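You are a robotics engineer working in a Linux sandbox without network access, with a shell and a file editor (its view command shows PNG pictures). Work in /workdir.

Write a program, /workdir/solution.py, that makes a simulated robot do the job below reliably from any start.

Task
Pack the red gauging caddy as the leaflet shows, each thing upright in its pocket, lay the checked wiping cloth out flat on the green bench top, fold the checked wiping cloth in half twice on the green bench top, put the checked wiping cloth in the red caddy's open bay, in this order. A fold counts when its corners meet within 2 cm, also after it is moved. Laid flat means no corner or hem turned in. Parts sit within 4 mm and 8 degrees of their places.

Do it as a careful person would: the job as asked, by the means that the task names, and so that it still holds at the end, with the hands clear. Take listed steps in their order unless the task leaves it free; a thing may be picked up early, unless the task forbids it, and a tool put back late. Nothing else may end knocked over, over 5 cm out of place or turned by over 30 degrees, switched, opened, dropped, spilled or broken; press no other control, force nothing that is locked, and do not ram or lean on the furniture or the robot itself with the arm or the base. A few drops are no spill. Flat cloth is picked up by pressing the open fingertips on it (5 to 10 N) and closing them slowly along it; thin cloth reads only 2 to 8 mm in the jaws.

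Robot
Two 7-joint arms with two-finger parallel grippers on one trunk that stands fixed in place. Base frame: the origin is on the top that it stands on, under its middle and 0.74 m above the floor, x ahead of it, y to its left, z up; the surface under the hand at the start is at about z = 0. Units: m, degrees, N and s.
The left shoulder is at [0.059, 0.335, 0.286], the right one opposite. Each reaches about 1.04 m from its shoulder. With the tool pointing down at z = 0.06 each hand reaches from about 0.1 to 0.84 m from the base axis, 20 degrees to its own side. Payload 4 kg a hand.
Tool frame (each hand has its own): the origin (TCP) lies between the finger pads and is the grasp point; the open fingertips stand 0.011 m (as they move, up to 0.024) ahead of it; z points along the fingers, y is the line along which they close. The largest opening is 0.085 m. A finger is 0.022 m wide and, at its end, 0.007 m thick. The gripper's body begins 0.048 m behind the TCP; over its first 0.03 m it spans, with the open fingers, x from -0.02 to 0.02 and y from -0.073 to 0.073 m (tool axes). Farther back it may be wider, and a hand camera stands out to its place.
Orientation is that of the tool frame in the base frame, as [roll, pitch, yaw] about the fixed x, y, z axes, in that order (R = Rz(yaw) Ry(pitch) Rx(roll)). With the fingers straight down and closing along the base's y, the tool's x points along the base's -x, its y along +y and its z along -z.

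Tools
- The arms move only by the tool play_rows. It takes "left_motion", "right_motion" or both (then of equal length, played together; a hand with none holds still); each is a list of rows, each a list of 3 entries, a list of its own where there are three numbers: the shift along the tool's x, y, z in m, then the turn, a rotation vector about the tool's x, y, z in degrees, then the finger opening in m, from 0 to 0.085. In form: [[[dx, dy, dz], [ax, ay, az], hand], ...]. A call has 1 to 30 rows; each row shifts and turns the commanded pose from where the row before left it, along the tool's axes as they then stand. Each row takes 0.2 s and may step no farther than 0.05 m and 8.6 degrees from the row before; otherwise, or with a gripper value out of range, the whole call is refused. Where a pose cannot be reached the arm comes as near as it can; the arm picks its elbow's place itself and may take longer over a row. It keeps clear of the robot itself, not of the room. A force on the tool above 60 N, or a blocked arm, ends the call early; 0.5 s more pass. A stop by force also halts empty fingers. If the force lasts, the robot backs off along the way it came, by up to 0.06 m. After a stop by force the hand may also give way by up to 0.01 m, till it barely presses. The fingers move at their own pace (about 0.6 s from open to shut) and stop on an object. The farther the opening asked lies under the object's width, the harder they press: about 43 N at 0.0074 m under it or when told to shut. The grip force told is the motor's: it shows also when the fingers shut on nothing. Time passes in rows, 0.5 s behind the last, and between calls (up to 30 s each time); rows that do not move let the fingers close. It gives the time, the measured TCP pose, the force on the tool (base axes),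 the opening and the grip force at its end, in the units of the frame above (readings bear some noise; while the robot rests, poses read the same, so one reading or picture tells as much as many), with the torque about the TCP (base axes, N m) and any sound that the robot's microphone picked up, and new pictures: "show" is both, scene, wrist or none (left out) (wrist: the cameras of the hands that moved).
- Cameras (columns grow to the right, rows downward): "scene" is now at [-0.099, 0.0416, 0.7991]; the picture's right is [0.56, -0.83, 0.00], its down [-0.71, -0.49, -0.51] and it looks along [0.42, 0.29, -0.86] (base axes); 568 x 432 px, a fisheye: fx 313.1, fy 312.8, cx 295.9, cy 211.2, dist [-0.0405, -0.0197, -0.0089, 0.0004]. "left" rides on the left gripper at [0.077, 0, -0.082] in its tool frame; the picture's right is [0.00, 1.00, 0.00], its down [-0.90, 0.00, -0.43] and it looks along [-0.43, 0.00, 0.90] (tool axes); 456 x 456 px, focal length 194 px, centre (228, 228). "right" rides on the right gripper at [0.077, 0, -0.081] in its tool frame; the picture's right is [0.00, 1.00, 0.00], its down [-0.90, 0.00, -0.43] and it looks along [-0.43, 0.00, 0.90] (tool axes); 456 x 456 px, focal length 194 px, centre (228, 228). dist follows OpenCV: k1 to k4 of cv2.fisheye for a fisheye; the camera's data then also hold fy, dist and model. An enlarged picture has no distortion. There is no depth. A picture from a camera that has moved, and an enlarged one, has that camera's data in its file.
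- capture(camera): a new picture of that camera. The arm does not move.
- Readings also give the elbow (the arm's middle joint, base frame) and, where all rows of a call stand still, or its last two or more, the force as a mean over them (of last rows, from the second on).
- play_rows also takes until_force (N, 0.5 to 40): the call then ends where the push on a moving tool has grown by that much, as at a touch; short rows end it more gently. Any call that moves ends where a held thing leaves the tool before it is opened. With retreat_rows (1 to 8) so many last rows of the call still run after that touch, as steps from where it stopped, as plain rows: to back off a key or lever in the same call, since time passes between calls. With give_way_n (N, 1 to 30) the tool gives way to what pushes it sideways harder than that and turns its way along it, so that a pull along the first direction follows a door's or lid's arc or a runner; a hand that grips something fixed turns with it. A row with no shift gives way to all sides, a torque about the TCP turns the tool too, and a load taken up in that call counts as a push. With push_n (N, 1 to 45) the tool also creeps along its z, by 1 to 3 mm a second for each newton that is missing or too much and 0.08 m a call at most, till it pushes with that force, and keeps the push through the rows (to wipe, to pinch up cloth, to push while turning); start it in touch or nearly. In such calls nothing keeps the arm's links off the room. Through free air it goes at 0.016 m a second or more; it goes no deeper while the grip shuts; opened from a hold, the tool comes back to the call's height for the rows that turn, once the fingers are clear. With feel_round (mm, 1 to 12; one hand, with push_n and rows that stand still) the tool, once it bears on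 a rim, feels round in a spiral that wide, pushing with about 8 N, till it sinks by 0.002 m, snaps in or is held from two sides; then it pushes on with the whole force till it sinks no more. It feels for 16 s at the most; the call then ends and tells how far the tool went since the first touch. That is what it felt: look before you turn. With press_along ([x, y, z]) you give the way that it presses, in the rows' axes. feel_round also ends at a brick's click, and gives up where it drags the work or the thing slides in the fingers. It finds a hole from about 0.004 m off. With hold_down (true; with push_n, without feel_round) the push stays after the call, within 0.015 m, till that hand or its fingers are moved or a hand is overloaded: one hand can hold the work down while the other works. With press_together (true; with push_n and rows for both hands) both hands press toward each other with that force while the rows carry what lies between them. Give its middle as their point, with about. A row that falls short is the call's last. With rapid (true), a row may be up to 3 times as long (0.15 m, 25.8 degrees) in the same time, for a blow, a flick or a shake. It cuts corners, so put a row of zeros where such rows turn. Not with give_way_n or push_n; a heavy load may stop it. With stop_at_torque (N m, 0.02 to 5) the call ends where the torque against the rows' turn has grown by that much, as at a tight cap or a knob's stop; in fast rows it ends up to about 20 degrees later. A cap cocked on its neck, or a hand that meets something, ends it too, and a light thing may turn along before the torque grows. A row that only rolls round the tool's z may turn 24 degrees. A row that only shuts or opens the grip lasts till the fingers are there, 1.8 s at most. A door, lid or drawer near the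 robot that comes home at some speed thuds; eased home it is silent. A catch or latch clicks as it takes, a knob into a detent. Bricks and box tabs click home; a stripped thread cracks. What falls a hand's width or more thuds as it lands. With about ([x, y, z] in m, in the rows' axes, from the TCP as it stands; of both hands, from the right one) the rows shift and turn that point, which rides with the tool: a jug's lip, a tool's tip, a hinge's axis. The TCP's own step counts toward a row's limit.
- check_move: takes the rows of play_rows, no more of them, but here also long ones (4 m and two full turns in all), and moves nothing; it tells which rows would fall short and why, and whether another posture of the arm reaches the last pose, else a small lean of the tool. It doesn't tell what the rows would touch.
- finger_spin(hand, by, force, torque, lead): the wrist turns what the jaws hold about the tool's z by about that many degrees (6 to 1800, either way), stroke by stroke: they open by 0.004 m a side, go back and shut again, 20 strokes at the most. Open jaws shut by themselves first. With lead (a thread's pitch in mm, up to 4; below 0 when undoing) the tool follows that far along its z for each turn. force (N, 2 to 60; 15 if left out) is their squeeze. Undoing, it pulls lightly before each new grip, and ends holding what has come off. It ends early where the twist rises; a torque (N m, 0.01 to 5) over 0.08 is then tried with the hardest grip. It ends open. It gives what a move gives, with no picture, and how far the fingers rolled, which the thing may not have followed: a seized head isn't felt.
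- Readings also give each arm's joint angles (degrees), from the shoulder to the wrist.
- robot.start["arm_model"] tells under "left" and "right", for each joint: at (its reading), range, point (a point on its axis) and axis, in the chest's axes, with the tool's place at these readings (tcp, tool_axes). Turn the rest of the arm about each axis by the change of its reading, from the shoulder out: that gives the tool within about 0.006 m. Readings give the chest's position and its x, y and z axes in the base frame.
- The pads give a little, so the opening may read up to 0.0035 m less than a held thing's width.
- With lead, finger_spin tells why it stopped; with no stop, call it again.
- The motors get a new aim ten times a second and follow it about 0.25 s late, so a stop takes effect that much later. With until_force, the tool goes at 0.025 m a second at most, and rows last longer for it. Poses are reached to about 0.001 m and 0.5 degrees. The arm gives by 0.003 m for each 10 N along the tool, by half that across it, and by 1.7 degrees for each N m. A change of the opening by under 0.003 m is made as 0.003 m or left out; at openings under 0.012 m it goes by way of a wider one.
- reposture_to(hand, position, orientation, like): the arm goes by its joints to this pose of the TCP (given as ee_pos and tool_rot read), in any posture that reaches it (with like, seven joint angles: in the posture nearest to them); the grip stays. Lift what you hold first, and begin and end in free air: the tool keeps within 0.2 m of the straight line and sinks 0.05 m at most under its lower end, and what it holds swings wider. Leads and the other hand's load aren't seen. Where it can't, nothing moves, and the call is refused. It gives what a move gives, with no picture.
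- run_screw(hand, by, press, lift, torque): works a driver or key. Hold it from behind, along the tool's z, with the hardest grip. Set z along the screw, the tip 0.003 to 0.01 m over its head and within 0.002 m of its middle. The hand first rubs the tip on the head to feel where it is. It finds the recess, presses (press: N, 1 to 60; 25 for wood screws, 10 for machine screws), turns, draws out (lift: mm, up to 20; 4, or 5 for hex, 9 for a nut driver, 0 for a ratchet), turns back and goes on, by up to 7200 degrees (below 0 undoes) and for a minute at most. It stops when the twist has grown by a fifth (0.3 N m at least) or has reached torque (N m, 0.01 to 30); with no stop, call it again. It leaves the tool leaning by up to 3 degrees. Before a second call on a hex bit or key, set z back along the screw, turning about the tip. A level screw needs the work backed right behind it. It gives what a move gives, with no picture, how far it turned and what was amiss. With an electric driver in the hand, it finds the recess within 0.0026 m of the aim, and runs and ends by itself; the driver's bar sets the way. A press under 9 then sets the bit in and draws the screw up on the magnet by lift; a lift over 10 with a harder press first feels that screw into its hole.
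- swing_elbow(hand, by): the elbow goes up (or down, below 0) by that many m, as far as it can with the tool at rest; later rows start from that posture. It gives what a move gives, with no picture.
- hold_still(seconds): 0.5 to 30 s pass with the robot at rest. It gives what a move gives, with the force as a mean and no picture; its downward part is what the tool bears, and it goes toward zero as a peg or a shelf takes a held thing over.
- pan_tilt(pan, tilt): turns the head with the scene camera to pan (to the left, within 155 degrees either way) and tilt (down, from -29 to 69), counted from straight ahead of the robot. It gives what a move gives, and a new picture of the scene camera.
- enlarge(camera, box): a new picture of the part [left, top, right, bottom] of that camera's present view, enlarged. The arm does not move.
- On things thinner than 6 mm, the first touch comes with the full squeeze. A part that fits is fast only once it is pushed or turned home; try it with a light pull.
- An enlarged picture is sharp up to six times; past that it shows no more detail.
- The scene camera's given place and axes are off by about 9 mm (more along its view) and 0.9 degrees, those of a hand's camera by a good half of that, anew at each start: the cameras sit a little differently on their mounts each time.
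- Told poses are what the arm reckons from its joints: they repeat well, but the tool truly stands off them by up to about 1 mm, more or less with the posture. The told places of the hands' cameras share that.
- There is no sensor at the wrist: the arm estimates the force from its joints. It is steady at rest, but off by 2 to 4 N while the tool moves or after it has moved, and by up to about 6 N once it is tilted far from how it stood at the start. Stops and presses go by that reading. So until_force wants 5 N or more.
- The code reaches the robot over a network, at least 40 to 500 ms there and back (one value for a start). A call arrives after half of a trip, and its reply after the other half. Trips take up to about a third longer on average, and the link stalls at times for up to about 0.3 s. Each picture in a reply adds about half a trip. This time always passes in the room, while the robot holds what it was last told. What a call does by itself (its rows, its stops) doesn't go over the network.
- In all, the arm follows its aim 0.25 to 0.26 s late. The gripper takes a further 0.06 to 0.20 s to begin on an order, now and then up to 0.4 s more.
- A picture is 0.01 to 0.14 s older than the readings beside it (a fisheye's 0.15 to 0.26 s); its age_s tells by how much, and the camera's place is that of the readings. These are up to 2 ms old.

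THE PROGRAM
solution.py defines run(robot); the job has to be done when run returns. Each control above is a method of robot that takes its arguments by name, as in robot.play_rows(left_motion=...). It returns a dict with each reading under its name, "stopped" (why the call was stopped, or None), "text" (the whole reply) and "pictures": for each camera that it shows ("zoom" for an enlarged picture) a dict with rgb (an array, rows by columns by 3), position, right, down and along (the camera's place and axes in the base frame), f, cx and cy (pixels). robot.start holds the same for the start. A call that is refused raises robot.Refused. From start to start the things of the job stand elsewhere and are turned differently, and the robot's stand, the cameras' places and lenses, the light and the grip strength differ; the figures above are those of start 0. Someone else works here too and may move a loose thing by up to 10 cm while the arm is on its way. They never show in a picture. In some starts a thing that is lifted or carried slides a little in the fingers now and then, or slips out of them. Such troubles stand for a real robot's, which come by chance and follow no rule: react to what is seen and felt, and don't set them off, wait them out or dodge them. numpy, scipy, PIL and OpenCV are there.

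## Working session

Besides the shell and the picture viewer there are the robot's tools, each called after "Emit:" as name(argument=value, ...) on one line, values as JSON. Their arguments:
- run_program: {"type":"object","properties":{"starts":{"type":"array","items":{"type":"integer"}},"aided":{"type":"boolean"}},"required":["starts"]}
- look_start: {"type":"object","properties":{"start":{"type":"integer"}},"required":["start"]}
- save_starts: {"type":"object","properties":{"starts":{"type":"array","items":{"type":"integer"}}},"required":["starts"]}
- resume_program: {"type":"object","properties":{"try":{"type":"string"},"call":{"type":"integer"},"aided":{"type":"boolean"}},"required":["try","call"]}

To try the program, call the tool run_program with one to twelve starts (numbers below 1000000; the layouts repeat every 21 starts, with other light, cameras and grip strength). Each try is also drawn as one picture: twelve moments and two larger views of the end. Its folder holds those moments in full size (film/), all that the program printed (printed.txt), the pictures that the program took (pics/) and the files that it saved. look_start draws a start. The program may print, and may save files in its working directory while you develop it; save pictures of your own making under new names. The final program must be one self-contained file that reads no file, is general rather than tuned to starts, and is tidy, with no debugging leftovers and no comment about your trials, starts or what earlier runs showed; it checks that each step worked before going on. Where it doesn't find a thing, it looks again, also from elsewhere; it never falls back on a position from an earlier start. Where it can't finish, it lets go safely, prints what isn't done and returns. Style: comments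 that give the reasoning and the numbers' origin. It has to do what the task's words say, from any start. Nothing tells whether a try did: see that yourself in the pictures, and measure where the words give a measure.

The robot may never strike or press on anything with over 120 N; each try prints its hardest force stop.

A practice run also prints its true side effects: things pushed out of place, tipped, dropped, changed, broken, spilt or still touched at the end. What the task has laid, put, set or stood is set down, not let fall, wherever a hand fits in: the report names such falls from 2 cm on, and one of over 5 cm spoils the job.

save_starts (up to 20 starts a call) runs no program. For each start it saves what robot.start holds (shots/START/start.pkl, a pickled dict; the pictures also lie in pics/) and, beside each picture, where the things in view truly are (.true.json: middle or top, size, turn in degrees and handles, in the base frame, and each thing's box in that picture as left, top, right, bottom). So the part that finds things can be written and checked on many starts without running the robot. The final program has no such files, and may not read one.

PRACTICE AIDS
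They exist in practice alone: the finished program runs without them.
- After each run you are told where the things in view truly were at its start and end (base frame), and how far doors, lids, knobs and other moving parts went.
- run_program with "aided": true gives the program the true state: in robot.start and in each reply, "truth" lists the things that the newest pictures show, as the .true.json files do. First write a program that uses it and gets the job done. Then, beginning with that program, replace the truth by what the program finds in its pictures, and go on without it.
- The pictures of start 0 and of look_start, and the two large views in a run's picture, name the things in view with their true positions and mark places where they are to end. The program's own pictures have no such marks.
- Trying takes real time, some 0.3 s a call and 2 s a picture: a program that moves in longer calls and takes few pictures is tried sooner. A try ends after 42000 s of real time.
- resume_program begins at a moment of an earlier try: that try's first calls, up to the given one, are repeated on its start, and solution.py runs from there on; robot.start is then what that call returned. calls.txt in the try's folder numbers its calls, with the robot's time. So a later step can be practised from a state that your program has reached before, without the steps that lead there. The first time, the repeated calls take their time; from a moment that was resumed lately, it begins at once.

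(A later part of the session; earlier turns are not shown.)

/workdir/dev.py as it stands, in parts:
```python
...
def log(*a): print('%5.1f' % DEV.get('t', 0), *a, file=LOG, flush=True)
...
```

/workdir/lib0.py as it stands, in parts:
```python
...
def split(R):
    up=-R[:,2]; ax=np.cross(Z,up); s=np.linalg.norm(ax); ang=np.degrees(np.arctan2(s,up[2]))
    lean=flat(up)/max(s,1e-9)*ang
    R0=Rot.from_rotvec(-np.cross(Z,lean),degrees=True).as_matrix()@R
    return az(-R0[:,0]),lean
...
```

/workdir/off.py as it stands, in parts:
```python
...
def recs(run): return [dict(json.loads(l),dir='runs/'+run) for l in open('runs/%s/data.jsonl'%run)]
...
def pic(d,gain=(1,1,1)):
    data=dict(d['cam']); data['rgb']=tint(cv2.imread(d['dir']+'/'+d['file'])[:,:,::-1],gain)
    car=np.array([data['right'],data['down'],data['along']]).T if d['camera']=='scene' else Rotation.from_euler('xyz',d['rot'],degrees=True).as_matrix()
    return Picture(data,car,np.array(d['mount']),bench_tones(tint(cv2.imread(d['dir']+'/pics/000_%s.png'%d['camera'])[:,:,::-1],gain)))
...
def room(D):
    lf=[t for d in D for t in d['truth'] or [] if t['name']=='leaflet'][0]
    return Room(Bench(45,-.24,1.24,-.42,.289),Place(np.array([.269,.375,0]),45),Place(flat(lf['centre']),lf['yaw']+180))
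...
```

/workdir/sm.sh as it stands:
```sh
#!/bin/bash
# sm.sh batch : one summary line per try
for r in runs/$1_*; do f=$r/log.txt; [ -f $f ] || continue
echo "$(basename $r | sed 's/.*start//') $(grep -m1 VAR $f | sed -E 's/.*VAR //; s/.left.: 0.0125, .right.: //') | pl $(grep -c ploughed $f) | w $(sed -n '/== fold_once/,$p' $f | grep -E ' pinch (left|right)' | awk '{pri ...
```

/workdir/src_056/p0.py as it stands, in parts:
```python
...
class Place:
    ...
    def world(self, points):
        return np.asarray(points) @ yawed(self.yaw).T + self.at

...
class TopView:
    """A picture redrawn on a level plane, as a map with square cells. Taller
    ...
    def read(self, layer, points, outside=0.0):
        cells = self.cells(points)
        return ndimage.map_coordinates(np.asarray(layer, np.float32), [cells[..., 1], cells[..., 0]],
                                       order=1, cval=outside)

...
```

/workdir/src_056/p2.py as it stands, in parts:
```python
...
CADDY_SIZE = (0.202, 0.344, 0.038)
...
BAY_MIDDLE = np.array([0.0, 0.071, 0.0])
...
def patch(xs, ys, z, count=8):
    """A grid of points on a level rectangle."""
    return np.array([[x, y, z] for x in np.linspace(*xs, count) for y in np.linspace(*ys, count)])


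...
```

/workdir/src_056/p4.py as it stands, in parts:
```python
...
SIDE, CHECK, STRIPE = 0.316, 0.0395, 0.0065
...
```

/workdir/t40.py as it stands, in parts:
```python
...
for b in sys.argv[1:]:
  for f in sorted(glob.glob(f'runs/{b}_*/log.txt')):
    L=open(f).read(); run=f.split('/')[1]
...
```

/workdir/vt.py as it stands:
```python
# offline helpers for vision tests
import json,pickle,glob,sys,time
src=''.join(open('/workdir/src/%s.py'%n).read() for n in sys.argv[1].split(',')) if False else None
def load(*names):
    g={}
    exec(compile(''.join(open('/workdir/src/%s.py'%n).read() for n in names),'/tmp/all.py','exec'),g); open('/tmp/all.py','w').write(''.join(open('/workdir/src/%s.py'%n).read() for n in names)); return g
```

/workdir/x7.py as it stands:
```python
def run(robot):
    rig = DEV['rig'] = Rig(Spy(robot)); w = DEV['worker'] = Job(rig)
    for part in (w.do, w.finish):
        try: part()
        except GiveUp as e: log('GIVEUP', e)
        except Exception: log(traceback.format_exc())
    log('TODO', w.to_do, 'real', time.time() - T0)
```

```bash
cd /workdir; ./sm.sh 056; grep -H -E "NEAR|SHORT |wavy True|TRUE" runs/056_*/log.txt | grep -v "NEAR right caddy [5-9]" | sed 's/runs.056_start//; s/.log.txt//' | cut -c1-130 | head -40; echo; sed -n '/plan 2/,$p' runs/056_start152/log.txt | cut -c1-200 | head -70
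```

```text
152  | pl 0 | w | M1  | | GIVEUP the dip tape is not in its pocket 
153  | pl 0 | w l4.0 r2.4 | M1 -8,-9 -2,-8 | 19 20 20 18 | stowed True 
154  | pl 0 | w l4.0 r2.8 | M1 -4,-10 2,-6 | 18 19 14 | stowed True 
155  | pl 0 | w l3.6 r4.4 | M1 -5,-6 -2,-10 | 11 12 13 | stowed True 
156  | pl 0 | w l2.4 r2.4 | M1 -5,-8 -0,-5 | 13 13 14 | stowed True 
157  | pl 0 | w l2.9 r2.6 | M1 -5,-8 -1,-6 | 12 12 13 | stowed True 
158  | pl 0 | w l3.5 r2.9 | M1 -6,-7 -4,-6 | 13 14 15 | stowed False GIVEUP the folded cloth does not lie flat in the bay 
159  | pl 0 | w l3.7 r2.3 | M1 -4,-6 -2,-6 | 13 13 14 | stowed True 
160  | pl 0 | w l3.6 r3.6 | M1 -2,-10 -0,-1 | 12 12 14 | stowed True 
161  | pl 0 | w l2.5 r2.8 | M1 -5,-7 2,-5 | 15 17 13 | stowed True 
162  | pl 0 | w l2.5 r2.5 | M1 -4,-8 0,-6 | 14 15 14 | stowed True 
163  | pl 0 | w l3.6 r3.6 | M1 -3,-7 -0,-5 | 13 14 11 | stowed True 
152:118.9    TRUE dip tape 94.0,80.0,32.0 > 105.0,71.0,14.0 tilt 90 yaw 33.0 foot 0.0
152:120.3    TRUE dip tape 105.0,71.0,14.0 > 113.0,76.0,12.0 tilt 90 yaw 33.0 foot 0.0
152:160.0    TRUE dip tape 113.0,76.0,12.0 > 113.0,77.0,123.0 tilt 90 yaw 53.0 foot 0.111
152:164.9    TRUE dip tape 113.0,77.0,123.0 > 258.0,-106.0,123.0 tilt 90 yaw -82.0 foot 0.11
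152:170.3    TRUE dip tape 258.0,-106.0,123.0 > 259.0,-105.0,12.0 tilt 90 yaw 149.0 foot 0.0
152:220.4    TRUE dip tape 259.0,-105.0,12.0 > 258.0,-105.0,122.0 tilt 90 yaw -3.0 foot 0.109
152:221.1    TRUE dip tape 258.0,-105.0,122.0 > 258.0,-104.0,136.0 tilt 90 yaw -17.0 foot 0.124
152:232.5    TRUE dip tape 396.0,-48.0,141.0 > 396.0,-48.0,32.0 tilt 0 yaw -150.0 foot 0.0
152:300.1    TRUE dip tape 394.0,-48.0,142.0 > 420.0,45.0,15.0 tilt 86 yaw -138.0 foot 0.0
153:354.1    SHORT right 0.7,2.9,7.5 [74.6, 76.7, 17.0, 34.0, -9.8, 30.5, -11.4]
153:373.5    NEAR right caddy 10
155:377.7    SHORT right -0.4,3.8,8.9 [78.2, 77.0, 24.0, 35.0, -11.1, 30.4, -20.1]
155:391.9    NEAR right caddy 10
156:200.5    TRUE fuel paste tub 170.0,57.0,139.0 > 171.0,93.0,16.0 tilt 89 yaw 66.0 foot -0.003
156:202.4    TRUE fuel paste tub 171.0,93.0,16.0 > 162.0,74.0,16.0 tilt 89 yaw 62.0 foot -0.003
156:253.3    TRUE fuel paste tub 162.0,74.0,16.0 > 164.0,74.0,126.0 tilt 90 yaw 64.0 foot 0.107
156:254.2    TRUE fuel paste tub 164.0,74.0,126.0 > 163.0,74.0,143.0 tilt 90 yaw 64.0 foot 0.124
156:264.7    TRUE fuel paste tub 300.0,55.0,138.0 > 299.0,55.0,29.0 tilt 0 yaw 69.0 foot 0.0
157:193.4    TRUE fuel paste tub -5.0,276.0,141.0 > 306.0,286.0,164.0 tilt 17 yaw 94.0 foot 0.132
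158:136.4    SHORT left 68.3,-85.9,-29.4 [-175.2, -36.8, -86.6, 87.3, -37.7, 88.3, 22.4]
158:464.7    NEAR right caddy 10
159:323.3    NEAR left leaflet 3
159:397.3    NEAR right caddy 10
160:326.5    NEAR left leaflet 9
160:416.4    NEAR right caddy 10
162:129.4    TRUE dip tape 57.0,176.0,143.0 > 260.0,204.0,151.0 tilt 31 yaw -165.0 foot 0.107
162:251.9    TRUE safety torch 261.0,285.0,79.0 > 263.0,284.0,57.0 tilt 4 yaw 136.0 foot 0.007

106.3 plan 2 [] -> [<dip tape 95.2,80.3,0.0> G(right tip36 sl7 tilt0 280>225 m6.8)]
111.5 confirm True err before 1.2,0.3 after -0.4,0.3
118.9    TRUE dip tape 94.0,80.0,32.0 > 105.0,71.0,14.0 tilt 90 yaw 33.0 foot 0.0
118.9    #84 right  93.4,79.8,165.4 w 50.3 F [0.  0.5 0.3] stopped in row 6 (right hand): the held thing left the tool; the comma
118.9 take <dip tape 93.6,80.3,0.0> G(right tip36 sl7 tilt0 279>225 m6.8) -> True
120.3    TRUE dip tape 105.0,71.0,14.0 > 113.0,76.0,12.0 tilt 90 yaw 33.0 foot 0.0
121.8 set_down 93.6,80.3,54.8 heading -80 lean 0 [89. 16.  5. 96. -2. 67. 16.]
135.6    strays #97 ape/F0 1.090 y-57 | p tape 0.681 y92 | ape/F1 0.672 y-178 | ape/F0 0.232 y-88
140.2    strays #100 ape/F0 1.091 y-57 | p tape 0.735 y13 | ape/F1 0.716 y-77
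140.2 examine dip tape 117.7,73.1,0.0 True dip tape/F0 (114.7,73.7,0.0 y303.2) err -0.1,0.4,0.0 tilt 90 yaw 33.0
140.2 survey [('te tub', '1.3,-1.5'), ('te tub', '1.9,0.7'), ('weight', '1.8,0.0'), (' torch', '2.9,0.3'), ('ometer', '2.2,-0.1'), ('p tape', '1.7,-2.3')] missing [] (586.5,191.4,0.0 y45.1)
140.2 plan 2 [] -> [None None]
160.0    TRUE dip tape 113.0,76.0,12.0 > 113.0,77.0,123.0 tilt 90 yaw 53.0 foot 0.111
160.0 take <dip tape 114.7,73.7,0.0> G(left tip2 sl8 tilt0 573>0 m15.7) -> True
164.9    TRUE dip tape 113.0,77.0,123.0 > 258.0,-106.0,123.0 tilt 90 yaw -82.0 foot 0.11
170.3    TRUE dip tape 258.0,-106.0,123.0 > 259.0,-105.0,12.0 tilt 90 yaw 149.0 foot 0.0
170.3    #111 left  258.4,-105.0,20.2 w 64.0 F [-0.7 -0.9 -1. ] stopped in row 6 (left hand): the force on the tool changed by as much
173.5 set_down 257.4,-104.7,19.9 heading 120 lean 0 [ 44.  37. -35.  93.  24.  57. -27.]
191.0    strays #119 ape/F0 1.090 y-149 | p tape 0.709 y132 | ape/F1 0.679 y8
193.1    strays #122 ape/F0 1.091 y-149 | p tape 0.740 y104 | ape/F1 0.710 y-168
193.1 examine dip tape 254.7,-106.3,0.0 True dip tape/F0 (255.1,-106.5,0.0 y210.7) err -1.1,1.1,0.0 tilt 90 yaw -107.0
193.1 stand_up <dip tape 114.7,73.7,0.0> [] -> True
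193.1 plan 2 [] -> [None None]
220.4    TRUE dip tape 259.0,-105.0,12.0 > 258.0,-105.0,122.0 tilt 90 yaw -3.0 foot 0.109
220.4 take <dip tape 255.1,-106.5,0.0> G(left tip2 sl8 tilt-15 390>0 m31.0) -> True
221.1    TRUE dip tape 258.0,-105.0,122.0 > 258.0,-104.0,136.0 tilt 90 yaw -17.0 foot 0.124
232.5    TRUE dip tape 396.0,-48.0,141.0 > 396.0,-48.0,32.0 tilt 0 yaw -150.0 foot 0.0
232.5    #135 left  386.0,-53.5,38.5 w 59.9 F [-1.9  0.3 -0.1] stopped in row 6 (left hand): the force on the tool changed by as much
235.8 set_down 385.5,-52.1,37.5 heading -150 lean 75 [  89.   59.   10.   87.   58.   84. -146.]
256.9    untwist left [ -18.   33.   79.   74.  147.  -97. -150.] > [-63.  19.  -2.  73.   1.  87.  -0.] True
260.6    strays #143 p tape 0.936 y30 | ape/F1 0.873 y107 | ape/F0 0.618 y-47
273.3    strays #148 p tape 1.081 y30 | ape/F1 0.936 y-65 | ape/F0 0.764 y-49
273.3 examine dip tape 395.1,-46.5,0.0 True dip tape (394.7,-47.3,0.0 y29.9) err -1.3,0.7,0.0 tilt 0 yaw -150.0
273.3 stand_up <dip tape 255.1,-106.5,0.0> [] -> True
282.3 plan 2 [] -> [<dip tape 394.7,-47.3,0.0> G(left tip36 sl7 tilt0 29>45 m12.4)]
291.3 confirm True err before -1.3,0.7 after -0.8,0.5
298.6 take <dip tape 395.2,-47.5,0.0> G(left tip36 sl7 tilt0 30>45 m12.4) -> True
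300.1    TRUE dip tape 394.0,-48.0,142.0 > 420.0,45.0,15.0 tilt 86 yaw -138.0 foot 0.0
300.1    #161 left  360.2,72.1,166.8 w 52.2 F [ 0.4 -1.5 -0.2] stopped in row 6 (left hand): the held thing left the tool; the comman
303.6 set_down 395.2,-47.5,54.8 heading 30 lean 0 [ -2.  24. -60.  98.  23.  70.  82.]
317.3    strays #172 
317.3 examine dip tape 426.2,48.2,0.0 False
320.8    strays #175 ape/F1 0.383 y90 | p tape 0.372 y0 | ape/F0 0.253 y167
320.8 examine dip tape 209.1,192.4,0.0 False
328.1    strays #180 ape/F1 0.064 y60 | p tape 0.047 y-27 | ape/F0 0.032 y70
328.1 examine dip tape 419.4,40.2,0.0 False
328.1 survey [('te tub', '-0.8,-0.4'), ('te tub', '-1.2,1.6'), ('weight', '-0.1,-0.1'), (' torch', '2.9,0.3'), ('ometer', '-0.9,0.1')] missing ['dip tape'] (586.5,191.4,0.0 y45.1)
328.1 plan 2 [G(left tip36 sl7 tilt0 30>45 m12.4)] -> [None None]
336.8    strays #188 
336.8 examine dip tape 426.1,48.2,0.0 False
340.3    strays #191 ape/F1 0.384 y90 | p tape 0.377 y0 | ape/F0 0.261 y166
340.3 examine dip tape 209.5,194.6,0.0 False
347.4    strays #196 ape/F1 0.055 y-12 | p tape 0.053 y-29 | ape/F0 0.034 y69
347.4 examine dip tape 419.5,39.5,0.0 False
347.4 survey [('te tub', '-1.1,-0.5'), ('te tub', '-1.1,1.0'), ('weight', '-0.0,-0.3'), (' torch', '2.9,0.2'), ('ometer', '-1.3,-1.2')] missing ['dip tape'] (586.5,191.4,0.0 y45.1)
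347.4 plan 2 [] -> [None None]
356.0    strays #204 
356.0 examine dip tape 426.1,48.2,0.0 False
359.4    strays #207 ape/F1 0.390 y90 | p tape 0.375 y1 | ape/F0 0.258 y137
359.4 examine dip tape 208.8,195.3,0.0 False
366.9    strays #212 ape/F1 0.055 y-12 | p tape 0.052 y-29 | ape/F0 0.031 y-118
366.9 examine dip tape 419.2,40.1,0.0 False
366.9 survey [('te tub', '-1.0,-0.4'), ('te tub', '-1.3,1.4'), ('weight', '-0.5,-0.1'), (' torch', '2.9,0.3'), ('ometer', '-0.9,-0.4')] missing ['dip tape'] (586.5,191.4,0.0 y45.1)
366.9 plan 2 [] -> [None None]
375.5    strays #220 
375.5 examine dip tape 426.2,48.2,0.0 False
379.0    strays #223 ape/F1 0.385 y90 | p tape 0.370 y0 | ape/F0 0.253 y137
379.0 examine dip tape 209.5,194.9,0.0 False
386.6    strays #228 ape/F1 0.047 y57 | p tape 0.046 y-31 | ape/F0 0.027 y-46
386.6 examine dip tape 420.2,40.2,0.0 False
```

```bash
cd /workdir; sed -n 260,789p src/p3.py
```

```text
                       box_gap(place.at, room.caddy, CADDY_SIZE[0] / 2, CADDY_SIZE[1] / 2, 1.0))
            if in_holder:
                # Other things are white too; only this one rises from a black holder.
                holder = place.world(rings((0.017, 0.02), (0.017, HOLDER_HEIGHT - HOLDER_FLOOR)))
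                share *= ((view.read(view.light, holder) < -0.5).mean() > 0.6
                          and view.read(view.bench(), place.world(rings((0.04, 0.02)))).mean() > 0.15)
            elif kind is THERMOMETER:
                share *= length(place.at - self.thermometer_spot) < 0.02
            if free > 0:
                yield place, share

    def observe(self, view, least):
        """Bring the loose things up to date from a view. One whose place shows bare
        bench is forgotten, and where two kinds claim a patch the better fit has it."""
        room, bare = self.room, view.bench()
        room.things = [thing for thing in room.things if thing.packed or view.read(
            bare, thing.place.world(thing.kind.painted * [0.6, 0.6, 0.95])).mean() < 0.85]
        standing = [thing.kind for thing in room.things if not (thing.packed or thing.kind.fallen)]
        found = [(share, kind, place) for kind in dict.fromkeys(self.missing() + standing)
                 for place, share in self.spot(view, kind) if share > least]
        claimed = []
        for _, kind, place in sorted(found, key=lambda sighting: -sighting[0]):
            outline = hull(view.cells(place.world(kind.painted)))
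            if any(overlap(outline, other) > 0.25 for other in claimed):
                continue
            claimed.append(outline)
            near = [thing for thing in room.things if length(flat(thing.place.at - place.at)) < 0.025]
            if not near and kind in self.missing():
                room.things.append(Thing(kind, place))
            elif near and near[0].kind is kind:
                near[0].place = place
            else:
                continue
            if kind is THERMOMETER and self.thermometer_spot is None:
                room.holder = flat(place.at)

    def missing(self):
        kinds = [kind for kind, _, _ in POCKETS]
        for thing in self.room.things:
            kinds.remove(thing.kind.upright)
        return kinds

    def patches(self):
        """The middles of the bench's parts, from the caddy's near side on."""
        bench = self.room.bench
        return [bench.at(self.room.caddy.at @ bench.u + shift, np.interp(share, (0, 1), (bench.wall, bench.edge)))
                for shift in (-0.25, 0.1, -0.55, 0.45) for share in (0.7, 0.3)]

    def scene_views(self):
        for hand in HANDS:
            self.park(hand)
        wide = self.rig.look("scene")
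        for centre in self.patches():
            close = self.rig.look_closely("scene", wide, centre + patch((-0.17, 0.17), (-0.17, 0.17), 0.04, 2))
            yield TopView(close, centre, 0.32, 0.001)

    def hand_views(self):
        for centre, hand in itertools.product(self.patches()[:4], HANDS):
            if length(flat(centre - SHOULDER[hand])) > 0.25:
                self.park(OTHER[hand])
                self.travel(hand, *self.viewpoint(hand, centre, 0.42), OPEN)
                yield TopView(self.rig.look(hand), centre, 0.5, 0.001)

    def strays(self, view, kind):
        """Where something of this kind seems to stand or lie, apart from the known things."""
        known = np.any([view.silhouette(thing.place.world(thing.kind.body)) for thing in self.room.things]
                       + [~view.seen], 0)
        return [(share, Thing(rest, place)) for rest in [kind] + FALLEN[kind] for place, share in self.spot(view, rest)
                if view.read(known, place.world(rest.painted), 1.0).mean() < 0.5]

    def look_at(self, point, distance, side):
        """A close view of a point from above, and a little from that side or the opposite one."""
        options = []
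        for hand, turn in itertools.product(HANDS, range(60, 301, 30)):
            back = -towards(bearing(point - SHOULDER[hand]) + turn)
            at, rot = self.viewpoint(hand, point + back * 0.04, distance, turn)
            gap = self.room.clearance([at], np.array([rot]), hand_balls(OPEN))[0]
            merit = (min(gap, 0.02) + 0.01 * abs(back @ side) - 0.02 * rot[2, 2] - 0.1 * crowding(hand, at)
                     - 0.00002 * abs(turn - 180) + 0.002 * (not self.is_parked(hand)))
            options.append((merit, hand, at, rot))
        for _, hand, at, rot in sorted(options, key=lambda option: -option[0])[:4]:
            self.park(OTHER[hand])
            if self.travel(hand, at, rot, OPEN):
                break
        close = self.rig.look_closely(hand, self.rig.look(hand), point + rings((0.3 * distance, 0), (0.03, 0.13)))
        return TopView(close, point, 0.2, 0.0005)

    def examine(self, kind, point):
        """Find a thing near a point and tell how it rests; from afar a lying thing can
        look like a standing one. The second view is from its thinner side."""
        side = NO_LEAN
        for distance, least in ((0.36, 0.45), (0.26, 0.6)):
            found = [stray for stray in self.strays(self.look_at(point, distance, side), kind) if stray[0] > least]
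            if not found:
                return False
            thing = max(found, key=lambda stray: stray[0])[1]
            point = flat(thing.place.at)
            side = towards(thing.place.yaw + 90 * np.ptp(thing.kind.body, axis=0)[:2].argmin())
        self.room.things.append(thing)
        return True

    def search(self, views):
        """Examine the likeliest patches of each missing thing's colour."""
        for kind in self.missing():
            hints = sorted((hint for view in views for hint in self.strays(view, kind)), key=lambda hint: -hint[0])
            tried = []
            for share, hint in hints:
                if share > 0.3 and len(tried) < 3 and all(length(hint.place.at - at) > 0.06 for at in tried):
                    tried.append(hint.place.at)
                    if self.examine(kind, flat(hint.place.at)):
                        break

    def survey(self, first=False):
        """Find all loose things afresh: by the scene camera, and what it misses by the
        hands' cameras. Later on, whatever is not where it was may have fallen over."""
        room = self.room
        before, room.things = room.things, [thing for thing in room.things if thing.packed]
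        for source, least in ((self.scene_views, 0.72), (self.hand_views, 0.62)):
            if self.missing():
                views = []
                for view in source():
                    views.append(view)
                    self.observe(view, least)
                    if not self.missing():
                        break
                if not first:
                    room.things = [thing for thing in room.things if any(
                        old.kind is thing.kind and length(old.place.at - thing.place.at) < 0.01 for old in before)]
                    self.search(views)
                    before = before + room.things


# ---------------------------------------------------------------- packing

CARRY_HEIGHT = 0.11  # of a carried thing's foot: over all but the thermometer
SQUEEZE = 0.008      # asked under a thing's width: the jaws' full 43 N
TILTS = (0, 15, -15, 28, -28, 40, -40)


@dataclass
class Grip:
    """How a thing is taken and put in. The tool leans the same way at both ends,
    about its closing line, so the pads stay upright and so does the thing."""
    hand: str
    tip: float      # height of the fingertips over the thing's foot
    width: float
    slack: float    # room on each side of the thing on the way down
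    tilt: float
    taking: float = 0.0
    putting: float = 0.0
    merit: float = 0.0
    shift: float = 0.0  # of the jaws along a fallen thing

    @property
    def opening(self):
        return self.width + 2 * self.slack

    def resembles(self, other):
        return ((self.hand, self.tilt, self.shift) == (other.hand, other.tilt, other.shift)
                and abs(wrap(self.taking - other.taking)) < 40)

    def pose(self, foot, heading):
        """The thing's axis crosses the pads' middle line 0.01 from their tips."""
        rot = attitude(heading, towards(heading) * self.tilt)
        height = self.tip - 0.01 * rot[2, 2] + 0.011 * abs(rot[2, 0])
        return foot + UP * height + rot[:, 2] * (0.01 - fingertip(self.width)), rot

    def on(self, thing):
        """The pose in which the thing is taken."""
        return self.pose(thing.place.world([self.shift, 0, 0]), self.taking)

    def approach(self, thing, heading):
        """The TCP's places for the last look, just over the thing, and at the grip."""
        point, rot = self.pose(thing.place.world([self.shift, 0, 0]), heading)
        over = point + UP * (thing.kind.height + 0.01 - self.tip)
        back = (max(0.125, thing.kind.height + 0.045) - self.tip) / rot[2, 2]
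        return [point + rot[:, 2] * back, over, point], rot

    def loaded_balls(self, thing):
        """The hand's balls with those of the thing that it holds."""
        point, rot = self.on(thing)
        load = (thing.place.world(thing.kind.body) - point) @ rot
        return np.vstack([hand_balls(self.width), np.column_stack([load, np.zeros(len(load))])])


class Packer(Worker):
    """Puts the things into their pockets, in the leaflet's order."""

    held = None  # the thing that is in a hand, and the grip on it

    def seat(self, step):
        """Where the foot of that step's thing belongs."""
        return self.room.caddy.world(flat(POCKETS[step][1]) + UP * POCKET_FLOOR)

    def rate(self, grip, headings, stations, balls, **options):
        """The clearance at each heading, or -1 where the arm cannot follow."""
        ways = [stations(heading) for heading in headings]
        rots = np.array([rot for _, rot in ways])
        gaps = np.min([self.room.clearance(points, rots, balls, **options)
                       for points in zip(*[points for points, _ in ways])], 0)
        fine = [all(in_reach(grip.hand, point, rot) and 30 < wrist_turn(grip.hand, point, heading) < 330
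                    for point in points) for (points, rot), heading in zip(ways, headings)]
        return np.where(fine, gaps, -1.0)

    def taking_gaps(self, thing, grip, headings):
        return self.rate(grip, headings, lambda heading: grip.approach(thing, heading),
                         hand_balls(grip.opening), but=thing, low=thing.kind.fallen)

    def grips(self, thing, step):
        """The ways to move a thing to its pocket. Clearance counts up to 0.012;
        beyond that an upright hand, a free arm and short moves decide."""
        kind, seat, found = thing.kind, self.seat(step), []
        for hand, (rank, (tip, width)), tilt in itertools.product(HANDS, enumerate(kind.grips), TILTS):
            grip = Grip(hand, tip, width, 0.004, tilt)
            takes = puts = np.arange(0.0, 360.0, 15.0)
            if not kind.round:
                square = np.array([90, 270] if width < SLOT_LENGTH / 2 else [0, 180])
                takes, puts = thing.place.yaw + square, self.room.caddy.yaw + square

            def lowering(heading):
                point, rot = grip.pose(seat, heading)
                return [point + UP * CARRY_HEIGHT, point], rot

            # The fingertips end just over the block by design, so it is left out.
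            put = self.rate(grip, puts, lowering, hand_balls(grip.opening), but=thing, caddy=False)
            turns = [np.array([wrist_turn(hand, at, heading) for heading in headings])
                     for at, headings in ((thing.place.at, takes), (seat, puts))]
            cost = (0.002 * rank + 0.0001 * abs(tilt) + 0.002 * self.is_parked(hand) + 0.1 * crowding(hand, thing.place.at)
                    + 0.00001 * (abs(turns[0][:, None] - turns[1][None]) + abs(turns[0][:, None] - 180)))
            for slack in (0.007, 0.004) if put.max() > 0 else ():
                gaps = np.minimum(self.taking_gaps(thing, Grip(hand, tip, width, slack, tilt), takes)[:, None], put)
                merit = np.where(gaps > 0.001, np.minimum(gaps, 0.012) + slack / 2 - cost, -1)
                for _ in range(2):
                    i, j = np.unravel_index(merit.argmax(), merit.shape)
                    if merit[i, j] > -1:
                        found.append(Grip(hand, tip, width, slack, tilt, takes[i], puts[j], merit[i, j]))
                    merit[abs(wrap(takes - takes[i])) < 50] = -1
        return found

    def carrying(self, thing, grip, start, goal):
        """The way from a pose to where the held thing hangs over its goal."""
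        over = (goal[0] + UP * CARRY_HEIGHT, goal[1])
        return self.room.route(grip.hand, start, over, grip.loaded_balls(thing), but=thing)

    def arm_agrees(self, thing, grip, goal):
        """Whether the robot confirms the whole move, with 0.012 to spare toward its trunk."""
        rig = self.rig
        points, rot = grip.approach(thing, grip.taking)
        lifted = points[-1] + UP * CARRY_HEIGHT
        way = self.room.route(grip.hand, rig.pose(grip.hand), (points[0], rot), hand_balls(OPEN))[::2]
        way += [(point, rot, None) for point in points + [lifted + unit(flat(POLE_AXIS - lifted)) * 0.012]]
        way += self.carrying(thing, grip, (lifted, rot), goal)[::2]
        return rig.can_follow(grip.hand, way + [(*goal, None)])

    def make_room_for(self, hand):
        self.park(OTHER[hand])
        if self.rig.is_twisted(hand):
            self.park(hand)

    def plan(self, step, failed):
        """The thing and the best grip for a step, unlike those that have failed."""
        options = [(thing, grip) for thing in self.room.things
                   if thing.kind is POCKETS[step][0] and not thing.packed for grip in self.grips(thing, step)]
        options.sort(key=lambda option: -option[1].merit)
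        refused = list(failed)
        for hand in dict.fromkeys(grip.hand for _, grip in options):
            self.make_room_for(hand)
            for thing, grip in options:
                if grip.hand == hand and not any(map(grip.resembles, refused)):
                    if self.arm_agrees(thing, grip, grip.pose(self.seat(step), grip.putting)):
                        return thing, grip
                    refused.append(grip)
        return None, None

    def confirm(self, thing, grip):
        """Look down from the hand: update the things around, and measure this one."""
        rig = self.rig
        wide = rig.look(grip.hand)
        view = TopView(wide, thing.place.at, 0.22, 0.001)
        self.observe(view, 0.8)
        if thing in self.room.things:
            close = rig.look_closely(grip.hand, wide, thing.place.world(rings((0.04, 0), (0.03, thing.kind.height))))
            middle = view.points(view.cells(thing.place.at + UP * thing.kind.height * 0.7))
            for place, share in self.spot(TopView(close, middle, 0.11, 0.0004), thing.kind):
                if share > 0.68 and length(place.at - thing.place.at) < 0.02:
                    thing.place = place
                    if not thing.kind.round:
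                        grip.taking += wrap(4 * (place.yaw - grip.taking)) / 4
                    return True
        return False

    def holds(self, grip):
        """The pads give by up to 0.0035; empty jaws would close by the whole squeeze."""
        return -0.005 < self.rig.width(grip.hand) - grip.width < 0.005

    def take(self, thing, grip):
        rig, hand = self.rig, grip.hand
        (_, over, point), rot = grip.approach(thing, grip.taking)
        rig.move(hand, [(over + UP * 0.01, rot, grip.opening), (over, rot, None), (over, rot, None)])
        rig.move(hand, [(point, rot, None)], step=0.02, until_force=6.0)
        if rig.is_at(hand, point, 0.004):
            rig.jaws(hand, [grip.width + 0.003, grip.width - SQUEEZE, grip.width - SQUEEZE])
            if self.holds(grip):
                self.held = (thing, grip)
                rig.move(hand, [(point + UP * 0.03, rot, None), (point + UP * CARRY_HEIGHT, rot, None)], step=0.025)
                return True
            rig.jaws(hand, [grip.opening] * 3)
        rig.rise(hand, over[2] + 0.03)
        return False

    def carry(self, thing, grip, goal):
        """Bring the held thing over its goal. A slide in the fingers may stop the
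        move as a slip does; the jaws' width tells which it was."""
        rig, hand = self.rig, grip.hand
        for _ in range(3):
            if not self.holds(grip):
                return False
            way = self.carrying(thing, grip, rig.pose(hand), goal)
            if LEFT_THE_TOOL not in (rig.move(hand, way, step=0.04) or ""):
                return self.holds(grip) and rig.is_at(hand, way[-1][0], 0.01) and rig.is_turned(hand, goal[1])
        return False

    def see_caddy(self, hand, span):
        """Measure the caddy's place anew from where the hand is; False if it is not there."""
        rig, room = self.rig, self.room
        around = room.caddy.world(BLOCK_MIDDLE + patch((-0.1, 0.1), (-0.08, 0.08), 0, 2))
        filled = sum(thing.packed for thing in room.things)
        caddy, agreeing = locate_caddy(rig.look_closely(hand, rig.look(hand), around), room.caddy, filled, span)
        # One picture is good to about 0.0015, so a smaller shift is no news.
        if agreeing > 0.25 and length(caddy.world(BLOCK_MIDDLE) - room.caddy.world(BLOCK_MIDDLE)) > 0.002:
            room.move_caddy(caddy)
        return agreeing > 0.25

    def find_again(self, doubtful=None):
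        """After a mishap: the caddy and every loose thing, afresh."""
        room = self.room
        for hand in HANDS:
            self.park(hand)
        room.things = [thing for thing in room.things if thing is not doubtful]
        caddy = find_caddy(TopView(self.rig.look("scene"), room.caddy.at, 0.4, 0.0025))
        if caddy and length(caddy.world(BLOCK_MIDDLE) - room.caddy.world(BLOCK_MIDDLE)) > 0.015:
            room.move_caddy(caddy)
            self.travel("left", *self.viewpoint("left", caddy.world(BLOCK_MIDDLE), 0.27), OPEN)
            self.see_caddy("left", 0.03)
        self.survey()

    def put_in(self, grip, step):
        """Lower the thing until it bears. The pockets have under 0.0005 of play, so
        where it lands on the rim the hand feels for the hole."""
        rig, hand = self.rig, grip.hand
        point, rot = grip.pose(self.seat(step), grip.putting)
        depth = BLOCK_TOP - POCKET_FLOOR

        def is_in():
            return rig.pose(hand)[0][2] - point[2] < depth / 2

        rig.move(hand, [(point + UP * (depth + 0.02), rot, None)], step=0.025)
        rig.move(hand, [(point - UP * 0.005, rot, None)], step=0.02, until_force=6.0)
        for spiral in (4, 8):
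            if not is_in() and self.holds(grip):
                rig.jaws(hand, [rig.asked[hand]] * 3, push_n=12, feel_round=spiral,
                         press_along=(rot.T @ -UP).tolist())
        return is_in()

    def let_go(self, grip, kind):
        rig, hand = self.rig, grip.hand
        rig.jaws(hand, [grip.width + 0.008] * 3)
        self.held = None
        point, rot = rig.pose(hand)
        clear = point + UP * (kind.height - grip.tip + 0.015)
        rig.move(hand, [(clear, rot, None), (clear + UP * 0.05, rot, OPEN)], step=0.025)

    def set_down(self, thing, grip, goal):
        """Set a thing that is still held down at a pose, or else where it was taken,
        and free the hand. A first touch in mid-air is the force reading's drift."""
        rig, hand = self.rig, grip.hand
        for pose in (goal, grip.on(thing)):
            level = pose[0][2]
            if self.holds(grip):
                rig.rise(hand, level + CARRY_HEIGHT)
            if self.carry(thing, grip, pose):
                break
        for _ in range(2):
            point = rig.pose(hand)[0]
            if self.holds(grip) and point[2] > level + 0.005:
                rig.move(hand, [(flat(point) + UP * (level - 0.005), None, None)], step=0.02, until_force=6.0)
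        self.let_go(grip, thing.kind.upright)

    def is_seated(self, hand, step):
        """Whether the step's thing shows at its pocket's place, sunk to the floor."""
        rig, kind, seat = self.rig, POCKETS[step][0], self.seat(step)
        close = rig.look_closely(hand, rig.look(hand), seat + rings((0.04, 0.03), (0.03, kind.height)))
        return any(share > 0.55 and length(place.at - seat) < 0.008 for place, share
                   in sightings(TopView(close, seat, 0.13, 0.0005, BLOCK_TOP), kind, POCKET_FLOOR, BLOCK_TOP))

    def move_thing(self, thing, grip, step, insist):
        """From over the measured thing to its pocket. False where it must be tried anew."""
        if not self.take(thing, grip):
            return False
        if not (self.carry(thing, grip, grip.pose(self.seat(step), grip.putting))
                and (self.see_caddy(grip.hand, 0.015) or insist) and self.put_in(grip, step)):
            self.set_down(thing, grip, grip.on(thing))
            return False
        self.let_go(grip, thing.kind)
        thing.place, thing.packed = Place(self.seat(step), self.room.caddy.yaw), True
        for turn in (180, 100, 260):
            if self.is_seated(grip.hand, step):
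                return True
            self.travel(grip.hand, *self.viewpoint(grip.hand, thing.place.at, 0.3, turn), OPEN)
        # The hand has felt it go in, so it counts as packed unless it turns up elsewhere.
        self.find_again(thing)
        lost = thing.kind in self.missing()
        self.room.things += [thing] * lost
        return lost

    def pickups(self, thing):
        """The grips on a fallen thing that have room, best first, each with whether a
        quarter turn of the hand then stands it up. For that the hand must lean
        toward the thing's top; the others serve to lay it where there is room."""
        (tip, across), size, found = thing.kind.grips[0], thing.kind.upright.height, []
        holds = [(turn, across, shift * size) for turn in (0, 180) for shift in (0, -0.25, 0.2)]
        if size < OPEN - 0.016:
            holds += [(turn, size, -0.05 * size) for turn in (90, 270)]
        for hand, (turn, width, shift), tilt in itertools.product(HANDS, holds, TILTS + (52, -52)):
            rights = shift == 0 and tilt * towards(turn)[0] > 0
            for slack in (0.008, 0.004):
                grip = Grip(hand, tip, width, slack, tilt, thing.place.yaw + turn, shift=shift)
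                gap = self.taking_gaps(thing, grip, [grip.taking])[0]
                if gap > 0.001:
                    grip.merit = (min(gap, 0.012) + slack / 2 - 0.1 * crowding(hand, thing.place.at)
                                  + (0.015 if rights else -0.0001 * abs(tilt) - 0.1 * abs(shift)))
                    found.append((grip, rights))
                    break
        return sorted(found, key=lambda option: -option[0].merit)

    def free_spots(self, near):
        """Places on the bare bench top with their merit: room all round, and a short way."""
        for hand in HANDS:
            self.park(hand)
        view = TopView(self.rig.look("scene"), near, 0.5, 0.004)
        room_round = ndimage.distance_transform_edt(view.closed(view.bench(), 0.008))[::10, ::10] * view.cell
        spots = [(spot, min(free, 0.09) - 0.1 * length(spot - near))
                 for spot, free in zip(view.grid[::10, ::10].reshape(-1, 3), room_round.ravel())
                 if free > 0.04 and min(length(flat(spot - base)) for base in (POLE_AXIS, *SHOULDER.values())) > 0.17]
        return sorted(spots, key=lambda spot: -spot[1])[:60]

    def landings(self, thing, grip, rights, spots):
        """Up to three poses, each with its spot, that leave a fallen thing standing,
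        or lying so that it can be stood up next."""
        kind, hand, found = thing.kind, grip.hand, []
        start = grip.on(thing)
        point, rot = thing.place.local(start[0]), yawed(-thing.place.yaw) @ start[1]
        if rights:
            point, rot = (point - kind.foot) @ kind.turn, kind.turn.T @ rot
        for (spot, merit), yaw in itertools.product(spots, range(0, 360, 30)):
            at, turned = spot + yawed(yaw) @ point, yawed(yaw) @ rot
            twist = abs(wrist_turn(hand, at, heading_and_lean(turned)[0]) - 180)
            if twist < (100 if rights else 140) and all(in_reach(hand, at + UP * up, turned) for up in (0, CARRY_HEIGHT)):
                found.append((merit - 0.0002 * twist - 0.5 * crowding(hand, at), (at, turned), Place(spot, yaw)))
        balls, following = grip.loaded_balls(thing), Grip(hand, *kind.grips[0], 0.008, -15)

        def has_room(goal, place):
            if self.room.clearance([goal[0]], goal[1][None], np.vstack([balls, hand_balls(OPEN)]), low=True, but=thing) < 0.008:
                return False
            if not rights and self.taking_gaps(Thing(kind, place), following, [place.yaw + 180]) < 0.008:
                return False
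            way = self.carrying(thing, grip, (start[0] + UP * CARRY_HEIGHT, start[1]), goal)
            points, rots = (np.array([station[part] for station in way]) for part in (0, 1))
            # With the hand nearly level, the elbow swings out sideways by 0.16 more than the wrist.
            from_wall = (points[-1] - rots[-1][:, 2] * WRIST_TO_TCP) @ self.room.bench.v - self.room.bench.wall
            return from_wall > 0.16 * rights and self.room.clearance(points, rots, balls, but=thing).min() > 0.002

        found.sort(key=lambda landing: -landing[0])
        return itertools.islice(((goal, place.at) for _, goal, place in found[:120:2] if has_room(goal, place)), 3)

    def stand_up(self, thing, failed):
        """Stand a fallen thing on a free spot, or lay it there if that is all that the
        room round it allows. False where it was not found there afterwards."""
        spots = self.free_spots(thing.place.at)
        options = ((grip, goal, spot, rights) for grip, rights in self.pickups(thing)[:30]
                   if not any(map(grip.resembles, failed)) for goal, spot in self.landings(thing, grip, rights, spots))
        grip, goal, spot, rights = next((option for option in options if self.arm_agrees(thing, *option[:2])), [None] * 4)
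        if grip is None:
            raise GiveUp("the fallen %s cannot be reached" % thing.kind.name)
        (lookout, _, _), rot = grip.approach(thing, grip.taking)
        taken = self.travel(grip.hand, lookout, rot, OPEN) and self.take(thing, grip)
        if taken:
            self.set_down(thing, grip, goal)
            if rights and thing.kind.upright is THERMOMETER:
                self.thermometer_spot = spot
        else:
            failed.append(grip)
        self.park(grip.hand)
        self.room.things.remove(thing)
        return taken and self.examine(thing.kind.upright, spot)

    def pack_step(self, step):
        kind, failed, failed_fallen, mishaps = POCKETS[step][0], [], [], 0
        for _ in range(12):
            thing, grip = self.plan(step, failed)
            if thing is None:
                failed = []
                fallen = [thing for thing in self.room.things if thing.kind in FALLEN[kind]]
                if not (fallen and self.stand_up(fallen[0], failed_fallen)):
                    self.find_again()
                continue
            (lookout, _, _), rot = grip.approach(thing, grip.taking)
            self.travel(grip.hand, lookout, rot, OPEN)
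            planned = thing.place.at
            if not self.confirm(thing, grip):
                # If it has been moved but is still in view, it is known anew by now.
                if thing in self.room.things:
                    failed.append(grip)
                    self.find_again(thing)
            elif length(thing.place.at - planned) < 0.015:
                if (self.taking_gaps(thing, grip, [grip.taking])[0] < 0.001
                        or not self.arm_agrees(thing, grip, grip.pose(self.seat(step), grip.putting))):
                    failed.append(grip)
                elif self.move_thing(thing, grip, step, insist=mishaps > 0):
                    return
                else:
                    mishaps += 1
                    failed += [grip] * (mishaps > 1)
                    self.find_again(thing)
        raise GiveUp("the %s is not in its pocket" % kind.name)

    def pack(self):
        self.survey(first=True)
        for step in range(len(POCKETS)):
            self.pack_step(step)
```

```bash
cd /workdir; ls runs/056_start152 | grep -E "p1[67][0-9]|p180"; tail -12 runs/056_start158/log.txt | cut -c1-200; python - <<'E'
import cv2,numpy as np,glob
d='runs/056_start152/'
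fs=[glob.glob(d+p)[0] for p in ('p171_*','p172_*','p179_*','p180_*')]+sorted(glob.glob('runs/056_start158/p*Z.png'))[-1:]+sorted(glob.glob('runs/056_start157/p*Z.png'))[-1:]
ims=[cv2.resize(cv2.imread(f),(420,420)) for f in fs]; print(fs)
cv2.imwrite('/tmp/a.png',np.vstack([np.hstack(ims[:3]),np.hstack(ims[3:])]))
E
```

```text
p166_scene.png
p167_scene.png
p168_sceneZ.png
p169_sceneZ.png
p171_right.png
p172_rightZ.png
p174_right.png
p175_rightZ.png
p177_right.png
p179_right.png
p180_rightZ.png
533.9    #293 left  468.0,566.2,15.1 w 85.3 F [-1.4  1.9  0.4] stopped in row 1 (left hand): the force on the tool changed by as much
540.7   slide 730,69,0 [('707,180,0', 88), ('707,230,0', 88)]
543.9 see #298 area 0.23 mid 707,216,0 edge 281.0 byaw 45.6 edge err -0.6
543.9   CL seen SPREAD 14 (01 8 02 14 03 5 12 10 13 4 23 9) 783,296,7 786,296,0 793,303,1 787,298,4 open 0.27 top 0.03
543.9   rect 706,229,0 yaw 177.8 true in rect -74,-70 -77,-70 -83,-78 -78,-72
543.9   fills True 4.0,0.5,0.6,0.3 beyond 3.0
555.8   overhang 727,290,4 w 4.1 True F [-0.4 -1.6 -4.6] tip 726,290,4
555.8   CL gripped SPREAD 15 (01 10 02 15 03 7 12 9 13 4 23 9) 783,296,9 786,297,0 793,303,1 787,298,4 open 0.27 top 0.03
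577.5 stowed False
577.5   CL END SPREAD 15 (01 11 02 15 03 5 12 10 13 8 23 10) 525,78,5 530,83,12 536,75,14 530,77,7 open 0.28 top 0.034
577.5 GIVEUP the folded cloth does not lie flat in the bay
582.0 TODO ['put the cloth in the bay'] real 2620.0514907836914
['runs/056_start152/p171_right.png', 'runs/056_start152/p172_rightZ.png', 'runs/056_start152/p179_right.png', 'runs/056_start152/p180_rightZ.png', 'runs/056_start158/p309_leftZ.png', 'runs/056_start157/p306_leftZ.png']
```

View /tmp/a.png

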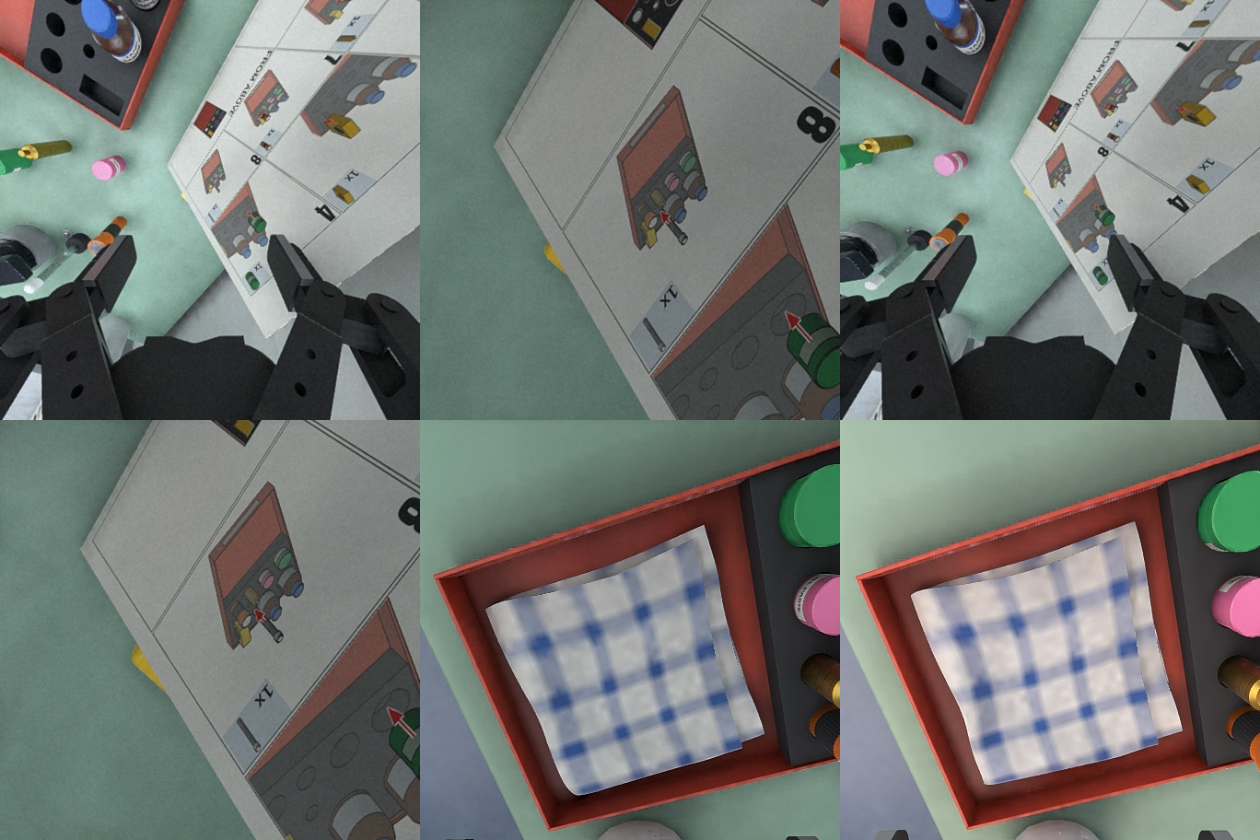

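```bash
cd /workdir; cat > t41.py <<'E'
from off import *
import sys,glob
ims=[]
for b in sys.argv[1:]:
  for f in sorted(glob.glob(f'runs/{b}_*/log.txt')):
    L=open(f).read(); run=f.split('/')[1]
    if 'stowed' not in L: continue
    D=recs(run); caddy=room(D).caddy; d=[d for d in D if d['file'].endswith('leftZ.png')][-1]; bay=caddy.world(BAY_MIDDLE)
    view=TopView(pic(d),bay,.2,.001,.015)
    cl=view.seen & (view.warm < 0.12) & (view.green > -0.08) & (view.green < 0.065) & (view.light > -0.8)
    floor = caddy.world(BAY_MIDDLE + patch((-0.095, 0.095), (-0.095, 0.095), 0.015, 40))
    rim = caddy.world(BAY_MIDDLE + np.vstack([patch((-0.1, 0.1), (0.1, 0.1), CADDY_SIZE[2], 20)] + [patch((x, x), (-0.08, 0.1), CADDY_SIZE[2], 20) for x in (-0.1, 0.1)]))
    mid=caddy.world(BAY_MIDDLE + patch((-0.05, 0.05), (-0.05, 0.05), 0.015, 30)); red=caddy.world(BAY_MIDDLE + patch((-0.09, -0.09), (-0.05, 0.05), 0.004, 10))
    P=lambda l,p:np.percentile(view.read(l,p),(2,50,98)).round(2).tolist()
    print(run[-3:],'cover %.2f rim %.2f'%(view.read(cl,floor).mean()*.19**2/(SIDE/2)**2,view.read(cl,rim).mean()),'warm',P(view.warm,mid),'green',P(view.green,mid),'light',P(view.light,mid),'red',P(view.warm,red)[1],P(view.green,red)[1])
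E
python t41.py 056 051
```

```text
153 cover 1.02 rim 0.00 warm [-0.35, -0.04, 0.01] green [-0.05, -0.01, 0.02] light [-0.45, 0.15, 0.34] red 0.51 -0.36
154 cover 0.97 rim 0.01 warm [-0.36, -0.03, 0.01] green [-0.06, -0.01, 0.01] light [-0.44, 0.15, 0.31] red 0.48 -0.33
155 cover 0.98 rim 0.00 warm [-0.38, -0.04, 0.01] green [-0.06, -0.01, 0.01] light [-0.51, 0.11, 0.28] red 0.49 -0.38
156 cover 0.97 rim 0.10 warm [-0.34, -0.02, 0.02] green [-0.06, -0.01, 0.01] light [-0.51, 0.09, 0.26] red 0.55 -0.39
157 cover 0.96 rim 0.16 warm [-0.38, -0.04, 0.01] green [-0.06, -0.0, 0.02] light [-0.52, 0.09, 0.24] red 0.52 -0.34
158 cover 0.98 rim 0.05 warm [-0.34, -0.03, 0.02] green [-0.06, -0.01, 0.01] light [-0.45, 0.13, 0.28] red -0.04 -0.05
159 cover 0.99 rim 0.00 warm [-0.35, -0.02, 0.02] green [-0.06, -0.01, 0.01] light [-0.46, 0.12, 0.29] red -0.01 -0.07
160 cover 0.96 rim 0.00 warm [-0.36, -0.03, 0.01] green [-0.07, -0.01, 0.01] light [-0.51, 0.09, 0.25] red 0.64 -0.37
161 cover 0.97 rim 0.00 warm [-0.39, -0.04, 0.01] green [-0.06, -0.01, 0.01] light [-0.5, 0.13, 0.3] red 0.57 -0.36
162 cover 0.97 rim 0.01 warm [-0.39, -0.03, 0.01] green [-0.06, -0.01, 0.01] light [-0.56, 0.07, 0.22] red 0.57 -0.35
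163 cover 0.98 rim 0.00 warm [-0.34, -0.03, 0.01] green [-0.06, -0.01, 0.01] light [-0.48, 0.09, 0.26] red 0.37 -0.32
140 cover 0.98 rim 0.00 warm [-0.35, -0.04, 0.01] green [-0.06, -0.01, 0.01] light [-0.48, 0.1, 0.27] red 0.54 -0.33
141 cover 0.99 rim 0.01 warm [-0.36, -0.04, 0.01] green [-0.06, -0.01, 0.01] light [-0.44, 0.15, 0.33] red 0.52 -0.32
142 cover 0.99 rim 0.04 warm [-0.33, -0.03, 0.02] green [-0.06, -0.01, 0.01] light [-0.42, 0.17, 0.34] red 0.33 -0.27
145 cover 0.99 rim 0.00 warm [-0.37, -0.04, 0.01] green [-0.06, -0.01, 0.01] light [-0.49, 0.12, 0.29] red 0.45 -0.34
146 cover 0.96 rim 0.03 warm [-0.38, -0.04, 0.01] green [-0.06, -0.01, 0.01] light [-0.46, 0.14, 0.31] red 0.51 -0.34
148 cover 0.92 rim 0.04 warm [-0.36, -0.04, 0.01] green [-0.06, -0.01, 0.01] light [-0.46, 0.15, 0.34] red 0.52 -0.34
149 cover 0.98 rim 0.00 warm [-0.37, -0.04, 0.01] green [-0.06, -0.01, 0.02] light [-0.5, 0.1, 0.25] red 0.57 -0.34
151 cover 0.99 rim 0.08 warm [-0.35, -0.03, 0.02] green [-0.06, -0.01, 0.01] light [-0.41, 0.17, 0.34] red 0.54 -0.34
```

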